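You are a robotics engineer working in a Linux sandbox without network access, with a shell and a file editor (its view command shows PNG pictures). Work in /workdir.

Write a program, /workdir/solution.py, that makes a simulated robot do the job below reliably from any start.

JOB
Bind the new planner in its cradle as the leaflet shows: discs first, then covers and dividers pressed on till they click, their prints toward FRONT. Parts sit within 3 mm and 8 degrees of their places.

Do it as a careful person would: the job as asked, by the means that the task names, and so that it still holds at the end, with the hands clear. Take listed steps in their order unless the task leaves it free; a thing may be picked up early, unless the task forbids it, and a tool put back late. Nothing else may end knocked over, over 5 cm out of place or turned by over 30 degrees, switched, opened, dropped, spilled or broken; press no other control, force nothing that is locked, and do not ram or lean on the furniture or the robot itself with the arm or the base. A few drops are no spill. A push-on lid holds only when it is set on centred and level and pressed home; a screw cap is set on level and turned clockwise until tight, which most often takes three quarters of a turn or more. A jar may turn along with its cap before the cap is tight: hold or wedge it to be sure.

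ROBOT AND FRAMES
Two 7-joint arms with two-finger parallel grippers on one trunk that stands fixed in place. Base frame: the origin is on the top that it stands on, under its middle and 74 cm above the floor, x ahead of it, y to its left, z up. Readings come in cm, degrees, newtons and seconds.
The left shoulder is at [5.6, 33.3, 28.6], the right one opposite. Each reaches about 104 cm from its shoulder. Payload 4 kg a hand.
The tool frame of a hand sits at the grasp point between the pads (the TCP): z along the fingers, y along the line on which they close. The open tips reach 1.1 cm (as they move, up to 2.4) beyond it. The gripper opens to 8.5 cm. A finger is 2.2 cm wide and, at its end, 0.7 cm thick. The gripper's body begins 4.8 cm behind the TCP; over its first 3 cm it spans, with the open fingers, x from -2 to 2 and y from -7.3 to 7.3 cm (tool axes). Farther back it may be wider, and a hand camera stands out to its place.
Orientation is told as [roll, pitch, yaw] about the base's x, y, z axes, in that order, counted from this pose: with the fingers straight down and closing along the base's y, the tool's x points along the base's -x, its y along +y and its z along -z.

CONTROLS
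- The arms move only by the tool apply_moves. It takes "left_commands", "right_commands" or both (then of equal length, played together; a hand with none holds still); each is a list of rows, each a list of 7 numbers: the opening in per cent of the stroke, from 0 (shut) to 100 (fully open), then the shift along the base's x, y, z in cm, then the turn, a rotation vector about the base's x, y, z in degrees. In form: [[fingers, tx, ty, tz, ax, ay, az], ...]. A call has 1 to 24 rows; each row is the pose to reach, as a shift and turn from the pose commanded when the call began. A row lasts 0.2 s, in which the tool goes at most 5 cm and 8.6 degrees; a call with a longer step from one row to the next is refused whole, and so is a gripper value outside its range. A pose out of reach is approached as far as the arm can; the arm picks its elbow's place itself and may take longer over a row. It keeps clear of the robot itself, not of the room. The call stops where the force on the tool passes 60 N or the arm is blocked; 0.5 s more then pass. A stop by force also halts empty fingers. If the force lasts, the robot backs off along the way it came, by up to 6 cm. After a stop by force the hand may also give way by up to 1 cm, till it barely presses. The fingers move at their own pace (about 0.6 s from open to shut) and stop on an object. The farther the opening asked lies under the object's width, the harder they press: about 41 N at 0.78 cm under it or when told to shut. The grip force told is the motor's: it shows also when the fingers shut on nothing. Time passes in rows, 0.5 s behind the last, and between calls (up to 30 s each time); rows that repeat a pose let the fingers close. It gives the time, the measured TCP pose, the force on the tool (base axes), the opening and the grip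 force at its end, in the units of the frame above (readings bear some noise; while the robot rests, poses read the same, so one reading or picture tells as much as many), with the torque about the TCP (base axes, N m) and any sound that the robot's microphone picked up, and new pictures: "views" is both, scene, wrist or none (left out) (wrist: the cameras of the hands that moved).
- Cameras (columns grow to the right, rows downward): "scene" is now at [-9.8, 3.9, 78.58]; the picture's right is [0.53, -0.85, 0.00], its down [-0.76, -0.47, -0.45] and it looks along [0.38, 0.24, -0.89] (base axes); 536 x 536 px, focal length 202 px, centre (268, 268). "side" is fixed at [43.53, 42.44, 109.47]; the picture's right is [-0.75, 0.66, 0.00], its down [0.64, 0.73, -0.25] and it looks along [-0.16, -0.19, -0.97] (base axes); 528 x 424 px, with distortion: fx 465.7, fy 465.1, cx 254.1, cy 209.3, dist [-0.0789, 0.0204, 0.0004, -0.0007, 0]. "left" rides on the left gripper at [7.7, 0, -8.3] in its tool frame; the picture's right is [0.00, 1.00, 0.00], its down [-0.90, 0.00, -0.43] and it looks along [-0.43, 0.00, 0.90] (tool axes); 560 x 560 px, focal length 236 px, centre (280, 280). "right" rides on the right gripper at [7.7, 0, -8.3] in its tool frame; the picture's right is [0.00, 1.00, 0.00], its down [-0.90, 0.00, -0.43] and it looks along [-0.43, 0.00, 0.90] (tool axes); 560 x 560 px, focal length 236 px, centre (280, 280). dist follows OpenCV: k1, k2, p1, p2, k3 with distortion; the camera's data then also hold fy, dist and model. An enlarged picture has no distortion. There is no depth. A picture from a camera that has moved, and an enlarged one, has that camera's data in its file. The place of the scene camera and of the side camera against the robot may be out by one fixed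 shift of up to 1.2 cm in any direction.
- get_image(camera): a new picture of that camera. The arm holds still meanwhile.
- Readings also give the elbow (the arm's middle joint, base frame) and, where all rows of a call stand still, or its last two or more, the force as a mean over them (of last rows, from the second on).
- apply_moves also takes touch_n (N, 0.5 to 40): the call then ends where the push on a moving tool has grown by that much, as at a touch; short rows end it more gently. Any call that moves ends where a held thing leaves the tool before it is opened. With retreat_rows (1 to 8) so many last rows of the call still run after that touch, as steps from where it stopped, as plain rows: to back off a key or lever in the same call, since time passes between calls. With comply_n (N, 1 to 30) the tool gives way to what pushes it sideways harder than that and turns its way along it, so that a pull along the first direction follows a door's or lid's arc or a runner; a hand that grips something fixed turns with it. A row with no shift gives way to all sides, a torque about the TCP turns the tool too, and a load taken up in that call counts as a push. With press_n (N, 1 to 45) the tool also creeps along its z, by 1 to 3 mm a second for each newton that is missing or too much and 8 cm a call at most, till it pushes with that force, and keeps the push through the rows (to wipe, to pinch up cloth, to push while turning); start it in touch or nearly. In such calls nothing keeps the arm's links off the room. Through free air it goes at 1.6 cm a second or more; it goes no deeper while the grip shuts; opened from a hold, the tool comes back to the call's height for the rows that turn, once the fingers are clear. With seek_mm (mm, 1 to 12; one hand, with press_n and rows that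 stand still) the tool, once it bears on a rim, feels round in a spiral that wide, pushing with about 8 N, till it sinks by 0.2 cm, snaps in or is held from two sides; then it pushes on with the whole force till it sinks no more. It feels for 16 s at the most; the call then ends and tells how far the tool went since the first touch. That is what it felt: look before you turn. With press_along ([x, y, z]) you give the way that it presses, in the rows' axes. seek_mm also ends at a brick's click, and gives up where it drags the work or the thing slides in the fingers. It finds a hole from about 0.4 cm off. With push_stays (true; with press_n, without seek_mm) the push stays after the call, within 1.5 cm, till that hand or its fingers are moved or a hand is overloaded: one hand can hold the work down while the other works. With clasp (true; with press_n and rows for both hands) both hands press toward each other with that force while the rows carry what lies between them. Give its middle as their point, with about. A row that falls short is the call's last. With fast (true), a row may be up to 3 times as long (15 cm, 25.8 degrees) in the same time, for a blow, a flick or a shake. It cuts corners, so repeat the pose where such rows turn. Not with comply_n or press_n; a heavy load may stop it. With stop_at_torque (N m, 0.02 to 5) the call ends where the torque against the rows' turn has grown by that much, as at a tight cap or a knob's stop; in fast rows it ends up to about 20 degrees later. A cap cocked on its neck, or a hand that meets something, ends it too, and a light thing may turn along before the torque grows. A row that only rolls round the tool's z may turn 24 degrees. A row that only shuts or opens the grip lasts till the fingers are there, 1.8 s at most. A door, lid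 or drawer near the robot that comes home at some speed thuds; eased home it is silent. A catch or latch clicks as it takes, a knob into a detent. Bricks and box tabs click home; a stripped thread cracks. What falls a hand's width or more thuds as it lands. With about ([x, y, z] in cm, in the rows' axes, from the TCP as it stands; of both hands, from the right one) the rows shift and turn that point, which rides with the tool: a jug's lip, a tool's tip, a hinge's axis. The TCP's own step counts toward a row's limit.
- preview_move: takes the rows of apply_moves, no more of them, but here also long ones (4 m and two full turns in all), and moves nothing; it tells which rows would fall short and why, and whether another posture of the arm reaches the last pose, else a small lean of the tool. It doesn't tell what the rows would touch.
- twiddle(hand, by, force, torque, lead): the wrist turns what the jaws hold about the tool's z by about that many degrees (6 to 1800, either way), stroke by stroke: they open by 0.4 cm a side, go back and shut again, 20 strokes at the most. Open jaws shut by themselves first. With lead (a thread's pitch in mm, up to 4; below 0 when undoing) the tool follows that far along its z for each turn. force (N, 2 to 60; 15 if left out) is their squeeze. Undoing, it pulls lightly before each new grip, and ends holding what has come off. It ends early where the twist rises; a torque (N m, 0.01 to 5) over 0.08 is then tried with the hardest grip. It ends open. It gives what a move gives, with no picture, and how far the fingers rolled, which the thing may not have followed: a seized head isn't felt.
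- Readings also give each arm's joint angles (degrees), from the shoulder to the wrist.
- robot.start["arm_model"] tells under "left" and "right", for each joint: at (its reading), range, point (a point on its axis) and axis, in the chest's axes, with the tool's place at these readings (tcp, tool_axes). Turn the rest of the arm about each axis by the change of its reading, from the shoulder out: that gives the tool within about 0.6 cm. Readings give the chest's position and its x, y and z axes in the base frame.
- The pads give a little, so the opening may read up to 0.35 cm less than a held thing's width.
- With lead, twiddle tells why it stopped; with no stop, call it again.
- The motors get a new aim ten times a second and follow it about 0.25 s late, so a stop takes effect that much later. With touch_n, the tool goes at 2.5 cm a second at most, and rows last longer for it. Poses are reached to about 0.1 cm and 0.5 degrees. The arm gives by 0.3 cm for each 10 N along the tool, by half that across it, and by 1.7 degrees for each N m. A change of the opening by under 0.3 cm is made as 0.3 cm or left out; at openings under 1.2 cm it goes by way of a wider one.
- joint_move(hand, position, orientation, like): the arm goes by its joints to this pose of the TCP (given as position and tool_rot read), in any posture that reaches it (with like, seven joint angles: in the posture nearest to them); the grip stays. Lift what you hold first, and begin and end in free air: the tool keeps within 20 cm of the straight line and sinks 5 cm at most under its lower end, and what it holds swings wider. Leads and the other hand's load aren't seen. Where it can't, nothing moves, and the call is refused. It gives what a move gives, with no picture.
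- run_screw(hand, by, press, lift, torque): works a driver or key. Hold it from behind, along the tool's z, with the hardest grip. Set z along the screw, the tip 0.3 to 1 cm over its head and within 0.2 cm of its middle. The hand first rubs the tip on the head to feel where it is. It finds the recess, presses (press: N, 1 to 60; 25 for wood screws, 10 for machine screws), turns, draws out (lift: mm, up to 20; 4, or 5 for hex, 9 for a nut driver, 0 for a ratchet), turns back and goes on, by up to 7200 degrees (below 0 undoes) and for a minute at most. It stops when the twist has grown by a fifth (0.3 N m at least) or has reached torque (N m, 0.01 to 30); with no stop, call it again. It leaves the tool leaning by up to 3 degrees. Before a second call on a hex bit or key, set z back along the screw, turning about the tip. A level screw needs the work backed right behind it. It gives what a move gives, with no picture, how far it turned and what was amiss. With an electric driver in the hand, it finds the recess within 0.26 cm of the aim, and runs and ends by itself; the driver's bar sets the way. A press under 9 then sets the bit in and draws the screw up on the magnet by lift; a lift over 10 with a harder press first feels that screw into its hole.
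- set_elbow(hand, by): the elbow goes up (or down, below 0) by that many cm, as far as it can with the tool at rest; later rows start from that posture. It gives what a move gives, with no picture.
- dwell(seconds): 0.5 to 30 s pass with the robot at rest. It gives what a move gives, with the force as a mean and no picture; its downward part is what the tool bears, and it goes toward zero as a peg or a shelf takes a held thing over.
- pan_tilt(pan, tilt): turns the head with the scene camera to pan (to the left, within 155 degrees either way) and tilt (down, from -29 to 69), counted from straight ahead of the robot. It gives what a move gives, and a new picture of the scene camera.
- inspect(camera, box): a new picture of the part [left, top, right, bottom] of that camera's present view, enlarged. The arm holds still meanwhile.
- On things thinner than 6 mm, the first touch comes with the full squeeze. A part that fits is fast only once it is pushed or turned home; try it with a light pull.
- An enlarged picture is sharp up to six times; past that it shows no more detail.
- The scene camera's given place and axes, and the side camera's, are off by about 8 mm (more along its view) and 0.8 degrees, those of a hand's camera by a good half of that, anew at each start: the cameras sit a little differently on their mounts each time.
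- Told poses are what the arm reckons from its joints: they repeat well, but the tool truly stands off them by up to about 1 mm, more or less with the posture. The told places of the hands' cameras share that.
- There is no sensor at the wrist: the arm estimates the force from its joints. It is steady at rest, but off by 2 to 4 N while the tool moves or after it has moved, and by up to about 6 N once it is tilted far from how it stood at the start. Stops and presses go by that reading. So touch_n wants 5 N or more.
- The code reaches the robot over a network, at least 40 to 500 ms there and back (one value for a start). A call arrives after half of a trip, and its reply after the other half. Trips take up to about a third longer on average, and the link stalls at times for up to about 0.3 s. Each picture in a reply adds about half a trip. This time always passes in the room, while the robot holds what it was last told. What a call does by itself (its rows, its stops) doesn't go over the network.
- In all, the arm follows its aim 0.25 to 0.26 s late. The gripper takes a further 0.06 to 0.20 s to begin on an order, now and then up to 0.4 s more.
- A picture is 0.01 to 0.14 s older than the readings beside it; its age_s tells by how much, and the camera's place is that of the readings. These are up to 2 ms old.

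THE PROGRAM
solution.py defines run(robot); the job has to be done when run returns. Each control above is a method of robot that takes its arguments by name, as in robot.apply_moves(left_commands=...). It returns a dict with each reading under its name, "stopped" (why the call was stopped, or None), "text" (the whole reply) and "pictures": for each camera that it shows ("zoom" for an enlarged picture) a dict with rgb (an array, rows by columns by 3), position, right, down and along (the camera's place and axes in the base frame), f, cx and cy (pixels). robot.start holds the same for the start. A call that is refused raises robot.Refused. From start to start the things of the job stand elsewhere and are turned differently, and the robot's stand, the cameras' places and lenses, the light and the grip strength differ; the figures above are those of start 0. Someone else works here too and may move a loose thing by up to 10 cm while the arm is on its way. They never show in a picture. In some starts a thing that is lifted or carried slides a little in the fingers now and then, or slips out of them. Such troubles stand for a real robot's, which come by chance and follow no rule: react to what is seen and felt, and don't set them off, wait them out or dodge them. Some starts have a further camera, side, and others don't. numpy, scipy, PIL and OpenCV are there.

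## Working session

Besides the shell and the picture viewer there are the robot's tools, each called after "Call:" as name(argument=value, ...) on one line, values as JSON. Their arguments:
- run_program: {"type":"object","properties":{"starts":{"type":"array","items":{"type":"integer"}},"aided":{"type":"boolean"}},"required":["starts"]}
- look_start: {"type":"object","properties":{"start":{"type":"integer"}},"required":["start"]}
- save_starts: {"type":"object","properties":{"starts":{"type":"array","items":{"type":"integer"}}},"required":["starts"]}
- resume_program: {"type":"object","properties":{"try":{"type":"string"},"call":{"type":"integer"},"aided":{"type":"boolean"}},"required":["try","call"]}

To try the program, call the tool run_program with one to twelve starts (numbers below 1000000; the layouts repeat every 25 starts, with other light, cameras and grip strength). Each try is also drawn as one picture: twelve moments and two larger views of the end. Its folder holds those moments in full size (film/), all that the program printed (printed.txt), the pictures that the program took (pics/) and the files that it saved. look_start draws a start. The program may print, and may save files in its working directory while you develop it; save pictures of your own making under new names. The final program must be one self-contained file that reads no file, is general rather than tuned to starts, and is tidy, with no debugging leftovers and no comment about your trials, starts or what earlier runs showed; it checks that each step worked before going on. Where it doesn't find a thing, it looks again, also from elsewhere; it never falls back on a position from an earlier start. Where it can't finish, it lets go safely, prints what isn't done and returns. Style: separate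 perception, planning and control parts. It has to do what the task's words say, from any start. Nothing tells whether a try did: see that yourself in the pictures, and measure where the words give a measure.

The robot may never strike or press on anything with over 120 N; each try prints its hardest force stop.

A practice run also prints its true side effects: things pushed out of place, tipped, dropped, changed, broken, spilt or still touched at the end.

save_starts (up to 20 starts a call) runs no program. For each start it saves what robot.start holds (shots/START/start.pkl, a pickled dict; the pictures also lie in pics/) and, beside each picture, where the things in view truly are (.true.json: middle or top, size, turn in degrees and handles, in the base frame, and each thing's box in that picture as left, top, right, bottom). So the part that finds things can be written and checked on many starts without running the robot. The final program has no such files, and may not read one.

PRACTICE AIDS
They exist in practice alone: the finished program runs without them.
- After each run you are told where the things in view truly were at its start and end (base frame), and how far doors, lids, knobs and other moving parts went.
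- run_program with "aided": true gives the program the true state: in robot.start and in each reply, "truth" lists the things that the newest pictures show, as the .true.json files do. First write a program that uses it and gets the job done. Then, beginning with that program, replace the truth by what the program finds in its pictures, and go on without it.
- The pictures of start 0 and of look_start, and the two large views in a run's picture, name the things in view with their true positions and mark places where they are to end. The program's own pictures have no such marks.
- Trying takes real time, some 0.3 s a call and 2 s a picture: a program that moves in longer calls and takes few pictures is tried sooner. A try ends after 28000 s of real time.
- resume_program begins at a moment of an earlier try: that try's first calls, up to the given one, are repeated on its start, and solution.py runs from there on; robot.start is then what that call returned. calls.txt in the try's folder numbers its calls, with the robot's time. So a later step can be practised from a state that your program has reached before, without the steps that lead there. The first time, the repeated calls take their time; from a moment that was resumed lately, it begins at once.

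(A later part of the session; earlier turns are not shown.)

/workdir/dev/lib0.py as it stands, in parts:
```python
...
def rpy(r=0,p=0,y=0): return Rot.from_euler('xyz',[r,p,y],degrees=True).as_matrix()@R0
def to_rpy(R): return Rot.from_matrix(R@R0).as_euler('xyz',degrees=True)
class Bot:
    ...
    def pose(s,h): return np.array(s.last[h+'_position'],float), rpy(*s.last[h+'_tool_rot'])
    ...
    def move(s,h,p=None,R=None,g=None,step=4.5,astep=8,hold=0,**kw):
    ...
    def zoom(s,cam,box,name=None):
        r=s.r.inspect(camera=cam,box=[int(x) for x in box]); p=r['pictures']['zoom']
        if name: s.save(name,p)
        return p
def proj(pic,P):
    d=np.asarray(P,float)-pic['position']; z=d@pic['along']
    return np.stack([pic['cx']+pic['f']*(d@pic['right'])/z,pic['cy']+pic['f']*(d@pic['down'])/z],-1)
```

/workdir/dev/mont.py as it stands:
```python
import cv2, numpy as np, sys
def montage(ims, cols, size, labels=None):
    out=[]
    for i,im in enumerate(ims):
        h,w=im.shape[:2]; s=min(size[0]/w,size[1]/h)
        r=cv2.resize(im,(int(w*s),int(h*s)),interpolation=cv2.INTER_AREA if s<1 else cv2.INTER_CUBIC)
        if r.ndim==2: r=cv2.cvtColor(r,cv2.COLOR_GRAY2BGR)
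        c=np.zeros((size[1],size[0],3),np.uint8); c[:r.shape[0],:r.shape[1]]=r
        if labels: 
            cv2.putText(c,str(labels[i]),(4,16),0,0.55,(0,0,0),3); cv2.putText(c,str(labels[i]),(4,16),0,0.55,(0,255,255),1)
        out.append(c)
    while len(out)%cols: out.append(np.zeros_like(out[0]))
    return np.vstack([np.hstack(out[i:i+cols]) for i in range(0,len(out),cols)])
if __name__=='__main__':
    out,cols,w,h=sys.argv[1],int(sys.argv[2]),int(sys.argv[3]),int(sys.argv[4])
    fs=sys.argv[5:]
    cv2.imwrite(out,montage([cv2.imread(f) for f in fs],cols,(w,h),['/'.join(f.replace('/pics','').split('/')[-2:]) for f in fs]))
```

View /workdir/dev/m.png

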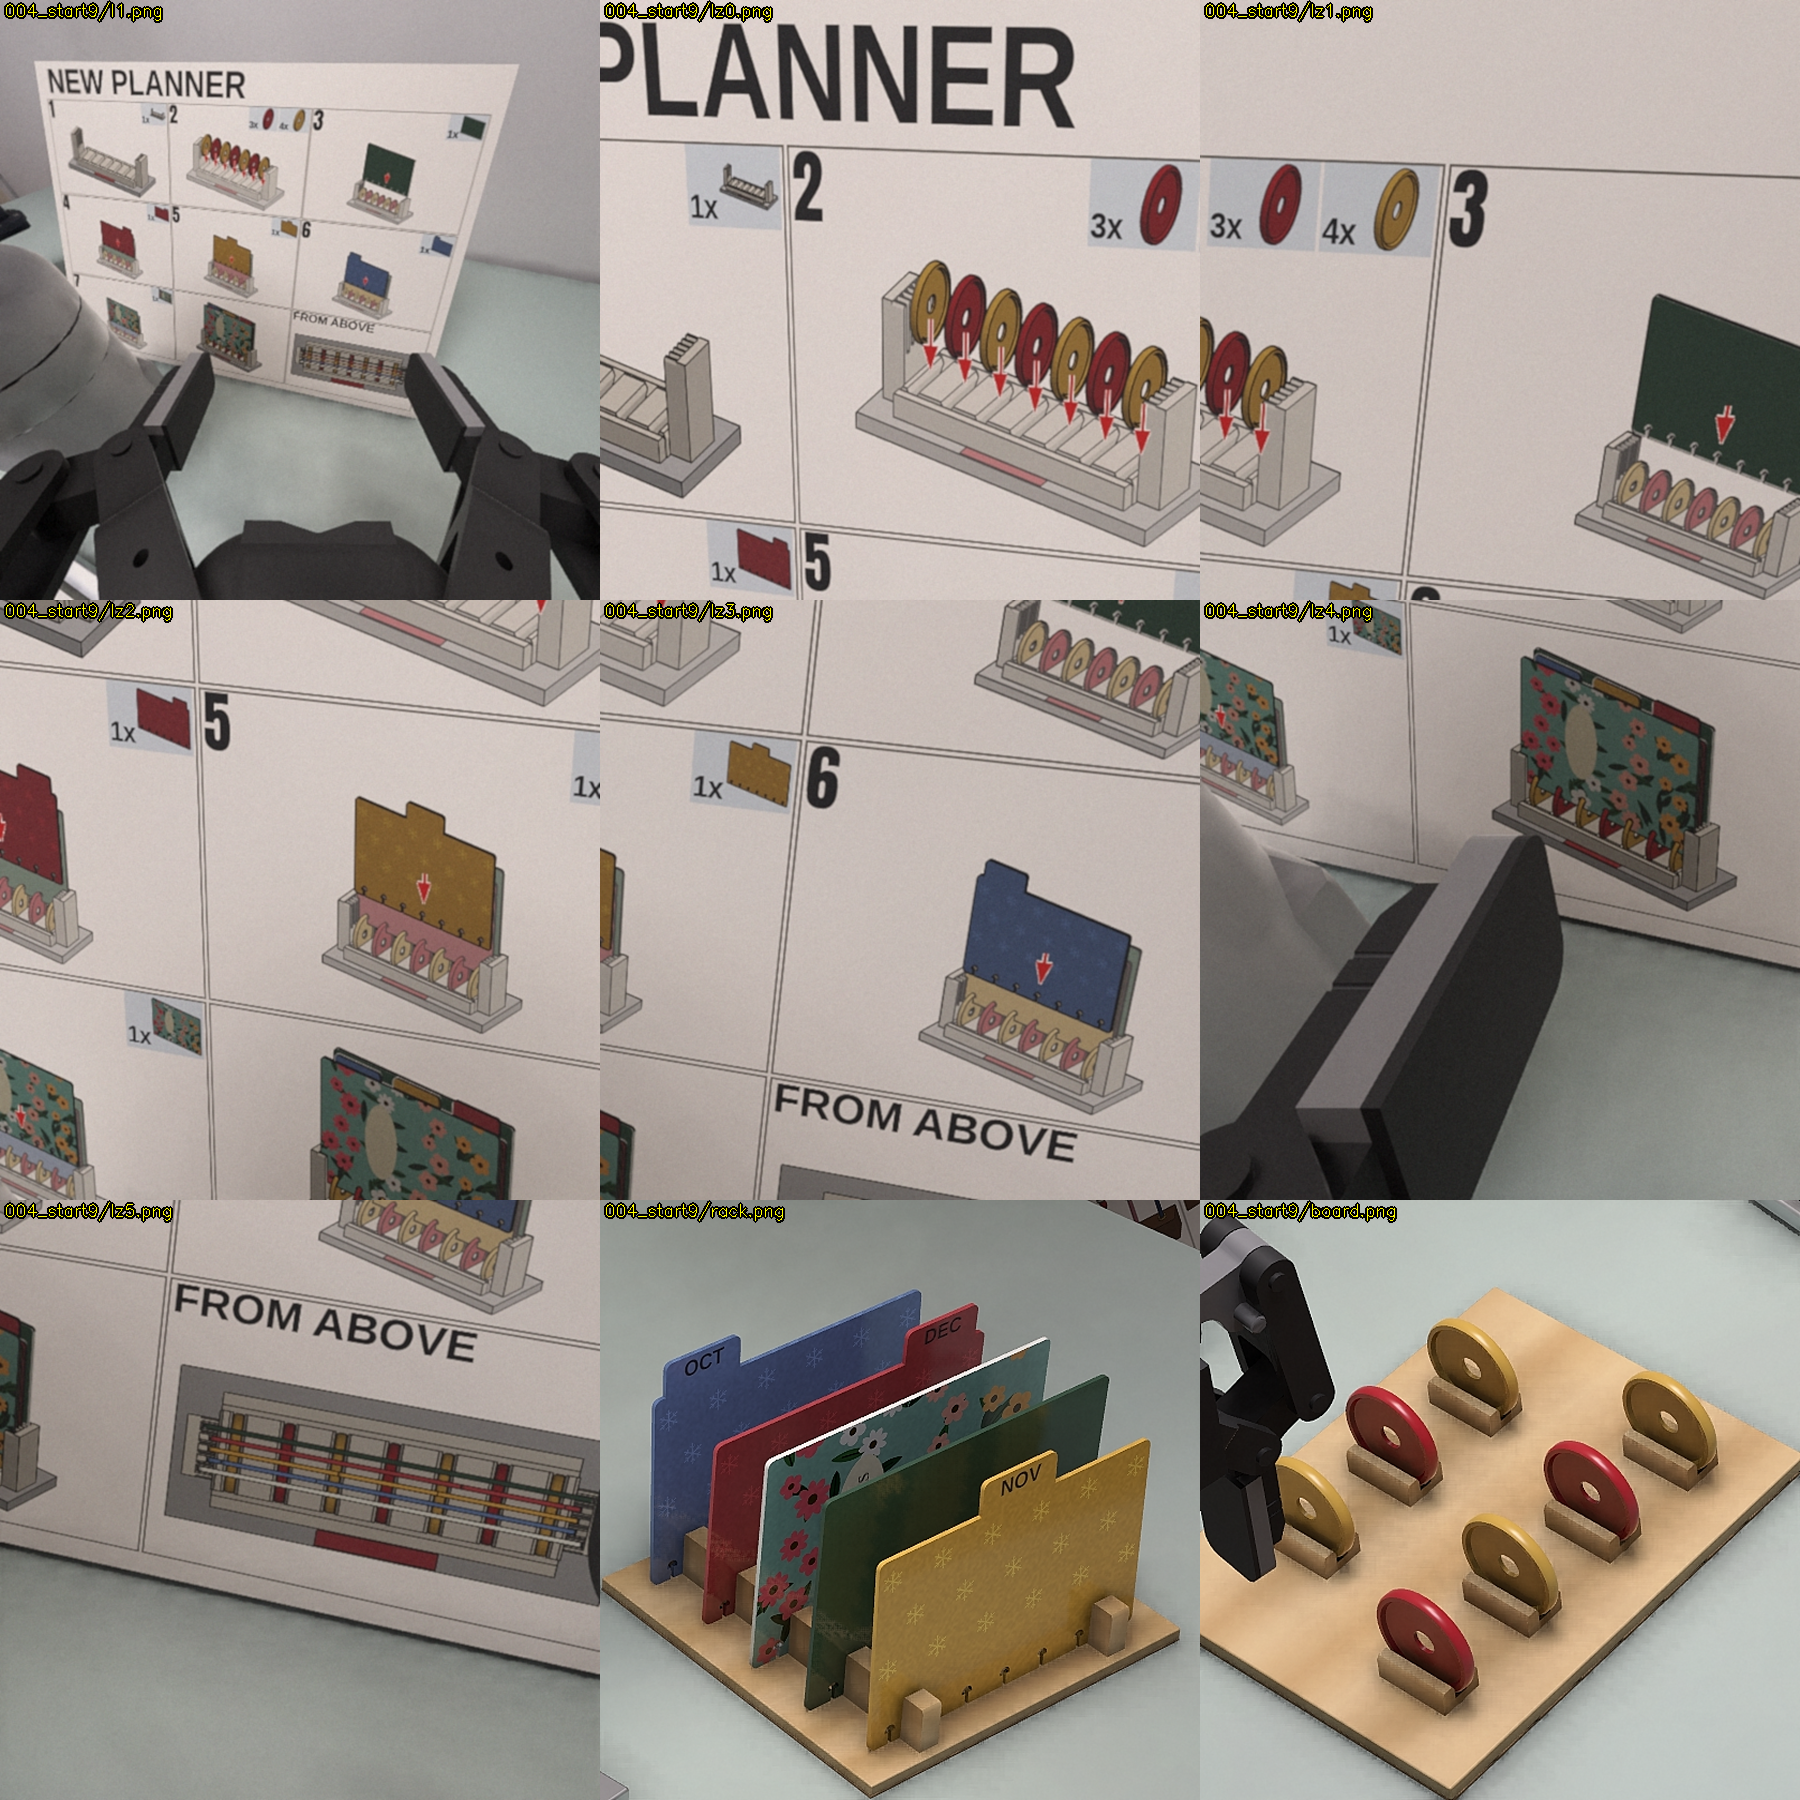

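```bash
cd /workdir; cat > dev/kin.py <<'E'
import numpy as np, pickle, sys
sys.path.insert(0,'/workdir/dev')
from lib0 import *
def rod(a,t):
    K=np.array([[0,-a[2],a[1]],[a[2],0,-a[0]],[-a[1],a[0],0]]); return np.eye(3)+np.sin(t)*K+(1-np.cos(t))*K@K
class Kin:
    def __init__(s,start,h):
        m=start['arm_model'][h]; c=np.array(start['chest position']); A=np.array(start['chest axes'])
        s.at=np.array(m['at']); s.rng=np.array(m['range']); s.P=np.array(m['point'])@A+c; s.A=np.array(m['axis'])@A; s.A/=np.linalg.norm(s.A,axis=1)[:,None]
        s.tcp=np.array(m['tcp'])@A+c; s.R=(np.array(m['tool_axes'])@A).T
    def fk(s,q):
        R=np.eye(3); t=np.zeros(3); P=[];A=[]
        for i in range(7):
            P.append(R@s.P[i]+t); A.append(R@s.A[i])
            r=rod(s.A[i],np.radians(q[i]-s.at[i])); t=t+R@(s.P[i]-r@s.P[i]); R=R@r
        return R@s.tcp+t,R@s.R,np.array(P),np.array(A)
    def ik(s,p,R,q,n=60,margin=1):
        q=np.array(q,float)
        for i in range(n):
            t,Rt,P,A=s.fk(q); e=np.r_[p-t,20*Rot.from_matrix(R@Rt.T).as_rotvec()]
            if np.linalg.norm(e)<.02: return q
            J=np.vstack([np.cross(A,t-P).T,20*A.T]); 
            for _ in range(2):
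                dq=np.degrees(J.T@np.linalg.solve(J@J.T+1*np.eye(6),e))
                bad=((q<=s.rng[:,0]+margin)&(dq<0))|((q>=s.rng[:,1]-margin)&(dq>0))
                if not bad.any(): break
                J[:,bad]=0
            dq*=min(1,20/abs(dq).max()); q=np.clip(q+dq,s.rng[:,0]+margin,s.rng[:,1]-margin)
        return None
if __name__=='__main__':
    np.set_printoptions(precision=1,suppress=True,linewidth=200)
    st=pickle.load(open('/workdir/shots/9/start.pkl','rb'))
    K={h:Kin(st,h) for h in('left','right')}
    for h in K:
        t,R,P,A=K[h].fk(np.zeros(7)); print(t,R.ravel(),P.ravel(),A.ravel())
    t,R,_,_=K['left'].fk([-35.7, 44.0, 17.2, 123.6, 22.0, 77.4, -162.8]); print(t,to_rpy(R))
    t,R,_,_=K['right'].fk([40.5, 58.6, -18.1, 42.9, -34.3, 115.3, 119.4]); print(t,to_rpy(R))
    rng=np.random.default_rng(0)
    def best(h,p,R):
        k=K[h]; out=[]
        for i in range(25):
            q0=np.array([rng.uniform(-120,120),rng.uniform(0,60),rng.uniform(-40,40),100,rng.uniform(-60,60),50,rng.uniform(-170,170)])
            q=k.ik(np.array(p,float),R,q0)
            if q is not None: out.append((k.fk(q)[2][3][2],q))
        if not out: return None
        z,q=max(out,key=lambda o:o[0]); P=k.fk(q)[2]; return q,P[3],P[5]
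    print('disc near arm')
    for pit in (0,15,20,25,30,35,45,55):
        print(pit,best('right',[18,-33,4.5],rpy(0,pit,0)@rod([0,0,1],np.pi)))
    print('sheet near arm')
    for dy in (0,6):
      for z in (15,20):
        for roll in (0,10,20,30,45,60,90):
            print(dy,z,roll,best('left',[17,33+dy,z],rod([1,0,0],np.radians(-roll))@rpy(0,0,90)))
E
python3 dev/kin.py
```

```text
[  6.   32.9 133. ] [-1. -0.  0.  0. -1.  0.  0.  0.  1.] [  6.   33.   15.7   6.   33.5  28.6   6.   34.2  49.6   6.   33.5  70.6   6.   32.9  91.5   6.   32.9 102.1   6.   32.9 118.8] [ 0.  0. -1.  0.  1.  0.  0. -0.  1.  0.  1. -0.  0.  0.  1.  0.  1. -0.  0.  0.  1.]
[  6.  -32.9 133. ] [-1. -0.  0.  0. -1.  0.  0.  0.  1.] [  6.  -33.   15.7   6.  -33.5  28.6   6.  -34.2  49.6   6.  -33.5  70.6   6.  -32.9  91.5   6.  -32.9 102.1   6.  -32.9 118.8] [ 0.  0.  1.  0.  1.  0.  0. -0. -1.  0.  1. -0. -0. -0. -1.  0.  1. -0. -0. -0. -1.]
[ 2.9 50.  18.1] [-0.1 70.  19.8]
[25. 15. 30.] [-0.1 59.9 -0.2]
disc near arm
0 None
15 None
20 None
25 (array([  0.2,  32.9,   0.7, 143. ,  -0.4,  29.1,   0.8]), array([ 28.8, -33.5,  63.9]), array([ 31.1, -33. ,  32.5]))
30 (array([  1.2,  35.9,   1.9, 139. ,  -1.3,  35.1,   2. ]), array([ 30.7, -33. ,  62.6]), array([ 33.5, -33. ,  31.3]))
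35 (array([ -7.8,  40. , -10.1, 134.7,   8. ,  41.2,  -9.8]), array([ 32.6, -37.2,  60.9]), array([ 35.8, -33. ,  29.9]))
45 (array([  0.5,  46.3,   0.9, 127.4,  -0.4,  51.3,   0.9]), array([ 36.4, -33.3,  57.6]), array([ 39.9, -33. ,  26.4]))
55 (array([  1. ,  53.6,   1.6, 120. ,  -0.9,  61.3,   1.5]), array([ 39.9, -33. ,  53.5]), array([ 43.4, -33. ,  22.3]))
sheet near arm
0 15 0 None
0 15 10 None
0 15 20 None
0 15 30 None
0 15 45 (array([-61.2,  23. ,   3.2, 142.3, -22.2,  59. , 173.8]), array([13.5, 47.7, 67.3]), array([17. , 54.9, 36.9]))
0 15 60 (array([-72.3,  38.2,  -5.7, 136.3, -19.3,  64. , 174. ]), array([13.4, 57.9, 61.7]), array([17. , 59.8, 30.5]))
0 15 90 (array([ -68.4,   65.6,    2.9,  124.5,  -20.6,   81.5, -174. ]), array([19.6, 68.8, 46. ]), array([17., 64., 15.]))
0 20 0 (array([  8.7, -22.1,   5.6, 144. ,   2.5,  58.1,  85.1]), array([-9.5, 35.9, 67.6]), array([17., 33., 51.]))
0 20 10 (array([-22.4, -19. ,   2.8, 143.7,  -9.4,  59.9, 120.1]), array([-6.8, 28.3, 68.4]), array([17. , 38.4, 50.5]))
0 20 20 (array([ 135.3,   11.5, -173.1,  142.8,  -12.2,   65. ,  148. ]), array([ 1.4, 25.9, 69.8]), array([17. , 43.6, 49.1]))
0 20 30 (array([-80.8,  -1.6, -24.8, 140.7, -18.3,  67.4, 157.2]), array([ 5.2, 31.7, 70.6]), array([17. , 48.5, 46.8]))
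0 20 45 (array([-60.8,  13.1,   3.4, 138.6, -19.6,  71.5, 168. ]), array([10.2, 41.6, 69.5]), array([17. , 54.9, 41.9]))
0 20 60 (array([-68.4,  28.4,  -0.5, 135. , -19.5,  75.5, 173.4]), array([12.9, 51.8, 65.6]), array([17. , 59.8, 35.5]))
0 20 90 (array([ -63.4,   57.5,    9.6,  127.7,  -21.2,   88.5, -170.8]), array([21.4, 65. , 51.1]), array([17. , 63.9, 20. ]))
6 15 0 None
6 15 10 None
6 15 20 (array([-44.8,   3.7,  12.8, 143.7, -14.7,  50.7, 158.9]), array([ 7.6, 35.4, 70.5]), array([17. , 49.6, 44.1]))
6 15 30 (array([-62.4,  12.9,   0.9, 139.2, -15.9,  56.2, 165.6]), array([ 9.9, 41.6, 69.6]), array([17. , 54.5, 41.8]))
6 15 45 (array([-67.3,  26.4,   1.9, 132.7, -16.9,  65.1, 172.7]), array([12.7, 50.5, 66.3]), array([17. , 60.9, 36.9]))
6 15 60 (array([-74.8,  39.9,  -4.2, 126. , -15.2,  72.8, 172.8]), array([12.6, 59.1, 60.9]), array([17. , 65.8, 30.5]))
6 15 90 (array([-78.6,  65.3,  -6.6, 114.1, -14.2,  89.2, 174. ]), array([13.1, 70.6, 46.2]), array([17. , 69.9, 15. ]))
6 20 0 (array([-31.5, -18.9,  -1.5, 142.5,  -0.6,  56.3, 120.4]), array([-5.9, 26.3, 68.4]), array([17., 39., 51.]))
6 20 10 (array([ 135.7,   12.4, -171.6,  140. ,   -4.9,   60.3,  145.1]), array([ 0.8, 25.4, 69.7]), array([17. , 44.4, 50.5]))
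6 20 20 (array([-67.9,  -4. , -10.3, 137. , -12.4,  64.6, 154.9]), array([ 4.4, 30.4, 70.5]), array([17. , 49.6, 49.1]))
6 20 30 (array([-46.2,   4.4,  18.3, 134.7, -14.7,  69.4, 163.4]), array([ 8. , 35.9, 70.5]), array([17. , 54.5, 46.8]))
6 20 45 (array([-67.6,  18.3,   1.5, 129.6, -15.5,  75.7, 169. ]), array([10.6, 45.4, 68.5]), array([17. , 60.9, 41.9]))
6 20 60 (array([-70.5,  31.7,   1.7, 125. , -16.2,  82.6, 173.7]), array([12.9, 54. , 64.4]), array([17. , 65.8, 35.5]))
6 20 90 (array([-77.7,  57.7,  -5.6, 116.8, -15.3,  94.2, 174. ]), array([13. , 67.8, 51.1]), array([17. , 69.9, 20. ]))
```

```bash
cd /workdir; python3 dev/mont.py dev/m.png 7 270 270 $(for i in 1 2 3 4 5 6 7 8 10 11 12 13 14 15 16 17 18 19 20 21 22; do echo shots/$i/pics/000_left.png shots/$i/pics/000_right.png; done)
```

```text
(no output)
```

View /workdir/dev/m.png

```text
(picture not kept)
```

```bash
cd /workdir; cat >> dev/lib0.py <<'E'
def rot(ax,deg): return Rot.from_euler(ax,deg,degrees=True).as_matrix()
CAMP=np.array([7.7,0,-8.3]); CAMA=np.array([[0,1,0],[-.9033,0,-.429],[-.429,0,.9033]])
def cam_at(b,h):
    p,R=b.pose(h); A=CAMA@R.T
    return dict(position=p+R@CAMP,right=A[0],down=A[1],along=A[2],f=236.3,cx=280,cy=280)
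def zoom_on(b,cam,pts,name=None,pad=6,pic=None):
    pic=pic or cam_at(b,cam); N=pic['rgb'].shape[0] if 'rgb' in pic else 560
    u=proj(pic,pts); lo=u.min(0)-pad; hi=u.max(0)+pad; s=min(N,max(hi-lo)); c=np.clip((lo+hi)/2,s/2,N-s/2)
    l,t=(c-s/2).astype(int); s=int(s)
    return b.zoom(cam,[l,t,l+s,t+s],name)
def box(c,h): return np.array([[c[0]+i*h[0],c[1]+j*h[1],c[2]+k*h[2]] for i in(-1,1) for j in(-1,1) for k in(-1,1)])
def preview(b,h,poses,g=0):
    p0,Rc=b.cmd[h]
    rows=[[float(g),*map(float,np.array(p)-p0),*map(float,Rot.from_matrix(R@Rc.T).as_rotvec(degrees=True))] for p,R in poses]
    return b.r.preview_move(**{h+'_commands':rows})
E
cat > dev/e3.py <<'E'
def run(robot):
    b=Bot(robot); C=np.array([18,-27,0.])
    B=box(C+[0,0,3.6],[4.3,10.8,3.6])
    def shots(h,n):
        zoom_on(b,h,B,n+'_all')
        zoom_on(b,h,box(C+[0,-8,4],[2.5,2.8,3.2]),n+'_m')
        zoom_on(b,h,box(C+[0,8,4],[2.5,2.8,3.2]),n+'_p')
    b.move('left',[30,-15,30],rpy(0,0,-90))
    b.move('left',[18,-34.7,18],rpy(0,0,-90),g=60); shots('left','a')
    b.move('left',[18,-22,18],rpy(0,0,-90)); shots('left','b')
    b.move('left',[20,-30,18],rot('y',30)@rpy(0,0,-90)); shots('left','c')
    b.move('left',[30,-27,16],rpy(0,50,0)); shots('left','d')
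    b.move('left',[34,-27,6],rpy(0,80,0)); shots('left','e')
    b.move('left',[30,-27,22],rpy(0,30,0))
    b.move('left',[22,-30,20],rpy(0,0,90)); shots('left','f')
    b.move('left',[18,-19.3,18],rpy(0,0,90)); shots('left','g')
    b.move('left',[35,10,35],rpy(0,0,0))
    b.move('right',[30,-50,25],rpy(0,30,0),g=10)
    for pit in (20,25,30,35,40,45):
      for yaw in (0,179):
        for dy in (-7.6,-5,0,7.6):
            R=rpy(0,pit,0)@rot('z',yaw)
            r=preview(b,'right',[(C+[8,dy,16],R),(C+[0,dy,12],R),(C+[0.6,dy,4.5],R)],10)
            print(pit,yaw,dy,r['text'][:300])
    print(r)
E
cat dev/lib0.py dev/e3.py > solution.py
```

```text
(no output)
```

Call:
run_program(starts=[11], aided=true)

```text
start 11: the program ran to its end; ended at 55 s after 80 calls; force stops 0; side effects: none; picture: runs/005_start11/film.png
truly, at the start (base frame, cm): binding cradle middle [18.0, -27.0, 3.6], turned 90.0 degrees; gold binding disc middle [26.5, -50.0, 3.0], turned -177.0 degrees; red binding disc middle [27.2, -63.4, 3.0], turned -177.0 degrees; gold binding disc middle [18.6, -52.7, 3.0], turned -177.0 degrees; red binding disc middle [18.8, -57.2, 3.0], turned -177.0 degrees; gold binding disc middle [27.0, -59.0, 3.0], turned -177.0 degrees; red binding disc middle [26.7, -54.5, 3.0], turned -177.0 degrees; gold binding disc middle [19.1, -61.7, 3.0], turned -177.0 degrees; plain cover middle [26.9, 3.8, 7.2], turned 101.0 degrees; december divider middle [18.7, 2.2, 7.4], turned 101.0 degrees; november divider middle [30.7, 4.6, 7.3], turned 101.0 degrees; october divider middle [14.2, 1.3, 7.4], turned 101.0 degrees; floral cover middle [22.8, 3.0, 7.2], turned 101.0 degrees; cover rack middle [22.6, 3.0, 1.7], turned 101.0 degrees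; disc board middle [22.8, -56.9, 1.0], turned 93.0 degrees
truly, at the end (base frame, cm): binding cradle middle [18.0, -27.0, 3.6], turned 90.0 degrees; gold binding disc middle [26.5, -50.0, 3.0], turned -177.0 degrees; red binding disc middle [27.2, -63.4, 3.0], turned -177.0 degrees; gold binding disc middle [18.6, -52.7, 3.0], turned -177.0 degrees; red binding disc middle [18.8, -57.2, 3.0], turned -177.0 degrees; gold binding disc middle [27.0, -59.0, 3.0], turned -177.0 degrees; red binding disc middle [26.7, -54.5, 3.0], turned -177.0 degrees; gold binding disc middle [19.1, -61.7, 3.0], turned -177.0 degrees; plain cover middle [26.9, 3.8, 7.2], turned 101.0 degrees; december divider middle [18.7, 2.2, 7.4], turned 101.0 degrees; november divider middle [30.7, 4.6, 7.3], turned 101.0 degrees; october divider middle [14.2, 1.3, 7.4], turned 101.0 degrees; floral cover middle [22.8, 3.0, 7.2], turned 101.0 degrees; disc board middle [22.8, -56.9, 1.0], turned 93.0 degrees; cover rack middle [22.6, 3.0, 1.7], turned 101.0 degrees
ture of the arm reaches the last pose)
{'stopped': None, 'text': 'right hand would fall short: row 1, 2, 3 (row 1: joint 6, 7 at its end (1 is at the shoulder); short by 16.0 cm and 89.0 degrees; another posture of the arm reaches the last pose)', 'right hand would fall short': 'row 1, 2, 3 (row 1: joint 6, 7 at its end (1 is at the shoulder); short by 16.0 cm and 89.0 degrees; another posture of the arm reaches the last pose)', 'truth': [{'name': 'binding cradle', 'centre': [18.0, -27.0, 3.6], 'size': [21.5, 8.5, 7.2], 'yaw': 90.0, 'tilt': 0, 'foot_top_z': [0.0, 7.2]}, {'name': 'gold binding disc', 'centre': [26.5, -50.0, 3.0], 'size': [4.4, 4.4, 0.5], 'yaw': -177.0, 'tilt': 90, 'foot_top_z': [0.7, 5.3]}, {'name': 'red binding disc',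 'centre': [27.2, -63.4, 3.0], 'size': [4.4, 4.4, 0.5], 'yaw': -177.0, 'tilt': 90, 'foot_top_z': [0.7, 5.3]}, {'name': 'gold binding disc', 'centre': [18.6, -52.7, 3.0], 'size': [4.4, 4.4, 0.5], 'yaw': -177.0, 'tilt': 90, 'foot_top_z': [0.7, 5.3]}, {'name': 'red binding disc', 'centre': [18.8, -57.2, 3.0], 'size': [4.4, 4.4, 0.5], 'yaw': -177.0, 'tilt': 90, 'foot_top_z': [0.7, 5.3]}, {'name': 'gold binding disc', 'centre': [27.0, -59.0, 3.0], 'size': [4.4, 4.4, 0.5], 'yaw': -177.0, 'tilt': 90, 'foot_top_z': [0.7, 5.3]}, {'name': 'red binding disc', 'centre': [26.7, -54.5, 3.0], 'size': [4.4, 4.4, 0.5], 'yaw': -177.0, 'tilt': 90, 'foot_top_z': [0.7, 5.3]}, {'name': 'gold binding disc', 'centre': [19.1, -61.7, 3.0], 'size': [4.4, 4.4, 0.5], 'yaw': -177.0, 'tilt': 90, 'foot_top_z': [0.7, 5.3]}, {'name': 'plain cover', 'centre': [26.9, 3.8, 7.2], 'size': [18.6, 0.2, 12.8], 'yaw': 101.0, 'tilt': 2, 'foot_top_z': [0.8, 13.6]}, {'name': 'december divider', 'centre': [18.7, 2.2, 7.4], 'size': [17.8, 0.2, 13.1], 'yaw': 101.0, 'tilt': 2, 'foot_top_z': [0.8, 13.9]}, {'name': 'november divider', 'centre': [30.7, 4.6, 7.3], 'size': [17.8, 0.2, 13.0], 'yaw': 101.0, 'tilt': 2, 'foot_top_z': [0.8, 13.8]}, {'name': 'october divider', 'centre': [14.2, 1.3, 7.4], 'size': [17.8, 0.2, 13.1], 'yaw': 101.0, 'tilt': 2, 'foot_top_z': [0.8, 13.9]}, {'name': 'floral cover', 'centre': [22.8, 3.0, 7.2], 'size': [18.6, 0.2, 12.8], 'yaw': 101.0, 'tilt': 2, 'foot_top_z': [0.8, 13.6]}, {'name': 'disc board', 'centre': [22.8, -56.9, 1.0], 'size': [20.0, 16.0, 1.9], 'yaw': 93.0, 'tilt': 0, 'foot_top_z': [0.0, 1.9]}, {'name': 'cover rack', 'centre': [22.6, 3.0, 1.7], 'size': [21.0, 21.0, 3.4], 'yaw': 101.0, 'tilt': 0, 'foot_top_z': [0.0, 3.4]}], 'pictures': {}}
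```

```bash
cd /workdir; r=$(ls -d runs/* | tail -1); cut -c1-260 $r/printed.txt | head -45; python3 dev/mont.py dev/m.png 6 320 320 $r/?_*.png
```

```text
left -> [ 30. -15.  30.] [  0.   0. -90.] at [30.06, -14.97, 29.97] [0.3, -0.1, -89.9] F [-0.8, -0.8, 2.7] T [0.38, -0.1, -0.26] gap 8.51 0.1 q [34.0, 50.2, -77.1, 62.6, 49.5, 98.1, 175.0] None ["left joints allow a turn about the tool's z of: [0.0, -360.0]"]
left -> [ 18.  -34.7  18. ] [  0.   0. -90.] at [19.34, -32.57, 19.35] [0.0, 0.0, -89.9] F [-0.9, -1.0, 1.9] T [0.22, -0.18, -0.09] gap 5.13 0.1 q [65.7, 66.4, -64.4, 32.8, 56.4, 97.0, 174.7] None ['left hand out of reach, approached as far as the arm can: row
left -> [ 18. -22.  18.] [  0.   0. -90.] at [19.26, -19.91, 19.27] [-0.1, 0.0, -90.0] F [-0.3, -2.5, 1.2] T [0.51, 0.04, -0.09] gap 5.13 0.0 q [45.1, 56.5, -72.5, 73.4, 52.9, 85.2, 158.4] None ["left joints allow a turn about the tool's z of: [20.0, -360.0]"]
left -> [ 20. -30.  18.] [-30.   0. -90.] at [21.33, -27.94, 19.31] [-30.0, -0.2, -90.1] F [1.2, -2.1, 0.9] T [0.16, -0.14, -0.04] gap 5.13 0.2 q [52.6, 83.6, -121.8, 32.4, 81.9, 112.8, 175.5] None ["left joints allow a turn about the tool's z of: [0.0, -350.0
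left -> [ 30. -27.  16.] [ 0. 50.  0.] at [24.62, -26.79, 18.66] [-31.2, 19.2, -67.2] F [-0.6, -2.2, 0.2] T [0.24, -0.16, -0.19] gap 5.13 0.0 q [56.8, 79.3, -93.2, 7.6, 57.2, 117.0, 165.6] None ['left hand out of reach, approached as far as the arm can: row 5 
left -> [ 34. -27.   6.] [ 0. 80.  0.] at [24.62, -26.81, 18.31] [-32.0, 19.6, -67.6] F [-0.5, -1.6, 2.1] T [0.22, -0.31, -0.06] gap 5.13 0.2 q [58.0, 79.7, -92.9, 4.3, 57.4, 118.0, 167.6] None ['left hand out of reach, approached as far as the arm can: row 1 
left -> [ 30. -27.  22.] [ 0. 30.  0.] at [20.7, -26.79, 34.4] [13.0, -3.6, -60.8] F [-0.3, -0.1, 0.6] T [0.1, -0.06, 0.0] gap 5.13 0.1 q [72.2, 56.7, -69.2, 24.4, 71.6, 116.4, 149.3] None ["left joints allow a turn about the tool's z of: [20.0, -50.0]"]
left -> [ 22. -30.  20.] [ 0.  0. 90.] at [20.13, -26.97, 34.23] [14.8, -3.1, -55.3] F [0.3, 0.8, 2.2] T [-0.03, 0.08, -0.01] gap 5.13 0.1 q [78.3, 57.2, -50.4, 15.6, 59.9, 117.6, 150.3] None ['left hand out of reach, approached as far as the arm can: row 2 (r
left -> [ 18.  -19.3  18. ] [ 0.  0. 90.] at [16.16, -16.25, 32.24] [14.7, -3.3, -55.3] F [-1.3, -1.0, -0.8] T [0.16, -0.21, -0.02] gap 5.13 0.1 q [60.0, 41.0, -59.6, 63.8, 45.7, 102.1, 125.5] None ["left joints allow a turn about the tool's z of: [60.0, -330.
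left -> [35. 10. 35.] [0. 0. 0.] at [26.91, 2.43, 42.95] [15.2, -3.7, -112.9] F [-0.1, 1.2, 0.5] T [-0.09, -0.07, 0.0] gap 5.13 0.1 q [9.6, 47.4, -127.6, 87.7, 59.2, 117.1, 175.3] None ['left hand out of reach, approached as far as the arm can: row 8 (row 8: j
right -> [ 30. -50.  25.] [ 0. 30.  0.] at [29.95, -50.06, 25.03] [-0.1, 30.0, 0.1] F [-1.4, -0.4, 0.5] T [0.03, -0.31, -0.1] gap 0.8 0.0 q [-17.5, 21.9, 8.3, 98.4, 9.7, 87.3, -156.8] None ["right joints allow a turn about the tool's z of: [20.0, -360.0]"]
20 0 -7.6 right hand would fall short: row 3 (row 3: joint 4, 7 at its end (1 is at the shoulder); short by 1.9 cm and 0.0 degrees; another posture of the arm reaches the last pose)
20 0 -5 right hand would fall short: row 3 (row 3: joint 4, 7 at its end (1 is at the shoulder); short by 2.9 cm and 0.0 degrees; another posture of the arm reaches the last pose)
20 0 0 every row is in reach
20 0 7.6 every row is in reach
20 179 -7.6 right hand would fall short: row 1, 2, 3 (row 1: joint 6, 7 at its end (1 is at the shoulder); short by 7.3 cm and 71.0 degrees; another posture of the arm reaches the last pose)
20 179 -5 right hand would fall short: row 1, 2, 3 (row 1: joint 6, 7 at its end (1 is at the shoulder); short by 8.4 cm and 73.0 degrees; another posture of the arm reaches the last pose)
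20 179 0 right hand would fall short: row 1, 2, 3 (row 1: joint 6, 7 at its end (1 is at the shoulder); short by 10.9 cm and 78.0 degrees; another posture of the arm reaches the last pose)
20 179 7.6 right hand would fall short: row 1, 2, 3 (row 1: joint 6, 7 at its end (1 is at the shoulder); short by 15.4 cm and 86.0 degrees; another posture of the arm reaches the last pose)
25 0 -7.6 every row is in reach
25 0 -5 every row is in reach
25 0 0 every row is in reach
25 0 7.6 every row is in reach
25 179 -7.6 right hand would fall short: row 1, 2, 3 (row 1: joint 6, 7 at its end (1 is at the shoulder); short by 7.4 cm and 72.0 degrees; another posture of the arm reaches the last pose)
25 179 -5 right hand would fall short: row 1, 2, 3 (row 1: joint 6, 7 at its end (1 is at the shoulder); short by 8.6 cm and 75.0 degrees; another posture of the arm reaches the last pose)
25 179 0 right hand would fall short: row 1, 2, 3 (row 1: joint 6, 7 at its end (1 is at the shoulder); short by 11.1 cm and 80.0 degrees; another posture of the arm reaches the last pose)
25 179 7.6 right hand would fall short: row 1, 2, 3 (row 1: joint 6, 7 at its end (1 is at the shoulder); short by 15.6 cm and 87.0 degrees; another posture of the arm reaches the last pose)
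30 0 -7.6 every row is in reach
30 0 -5 every row is in reach
30 0 0 every row is in reach
30 0 7.6 every row is in reach
30 179 -7.6 right hand would fall short: row 1, 2, 3 (row 1: joint 6, 7 at its end (1 is at the shoulder); short by 7.5 cm and 73.0 degrees; another posture of the arm reaches the last pose)
30 179 -5 right hand would fall short: row 1, 2, 3 (row 1: joint 6, 7 at its end (1 is at the shoulder); short by 8.7 cm and 76.0 degrees; another posture of the arm reaches the last pose)
30 179 0 right hand would fall short: row 1, 2, 3 (row 1: joint 6, 7 at its end (1 is at the shoulder); short by 11.3 cm and 81.0 degrees; another posture of the arm reaches the last pose)
30 179 7.6 right hand would fall short: row 1, 2, 3 (row 1: joint 6, 7 at its end (1 is at the shoulder); short by 15.7 cm and 87.0 degrees; another posture of the arm reaches the last pose)
35 0 -7.6 every row is in reach
35 0 -5 every row is in reach
35 0 0 every row is in reach
35 0 7.6 every row is in reach
35 179 -7.6 right hand would fall short: row 1, 2, 3 (row 1: joint 6, 7 at its end (1 is at the shoulder); short by 7.6 cm and 74.0 degrees; another posture of the arm reaches the last pose)
35 179 -5 right hand would fall short: row 1, 2, 3 (row 1: joint 6, 7 at its end (1 is at the shoulder); short by 8.8 cm and 76.0 degrees; another posture of the arm reaches the last pose)
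35 179 0 right hand would fall short: row 1, 2, 3 (row 1: joint 6, 7 at its end (1 is at the shoulder); short by 11.4 cm and 81.0 degrees; another posture of the arm reaches the last pose)
35 179 7.6 right hand would fall short: row 1, 2, 3 (row 1: joint 6, 7 at its end (1 is at the shoulder); short by 15.9 cm and 88.0 degrees; another posture of the arm reaches the last pose)
40 0 -7.6 every row is in reach
40 0 -5 every row is in reach
```

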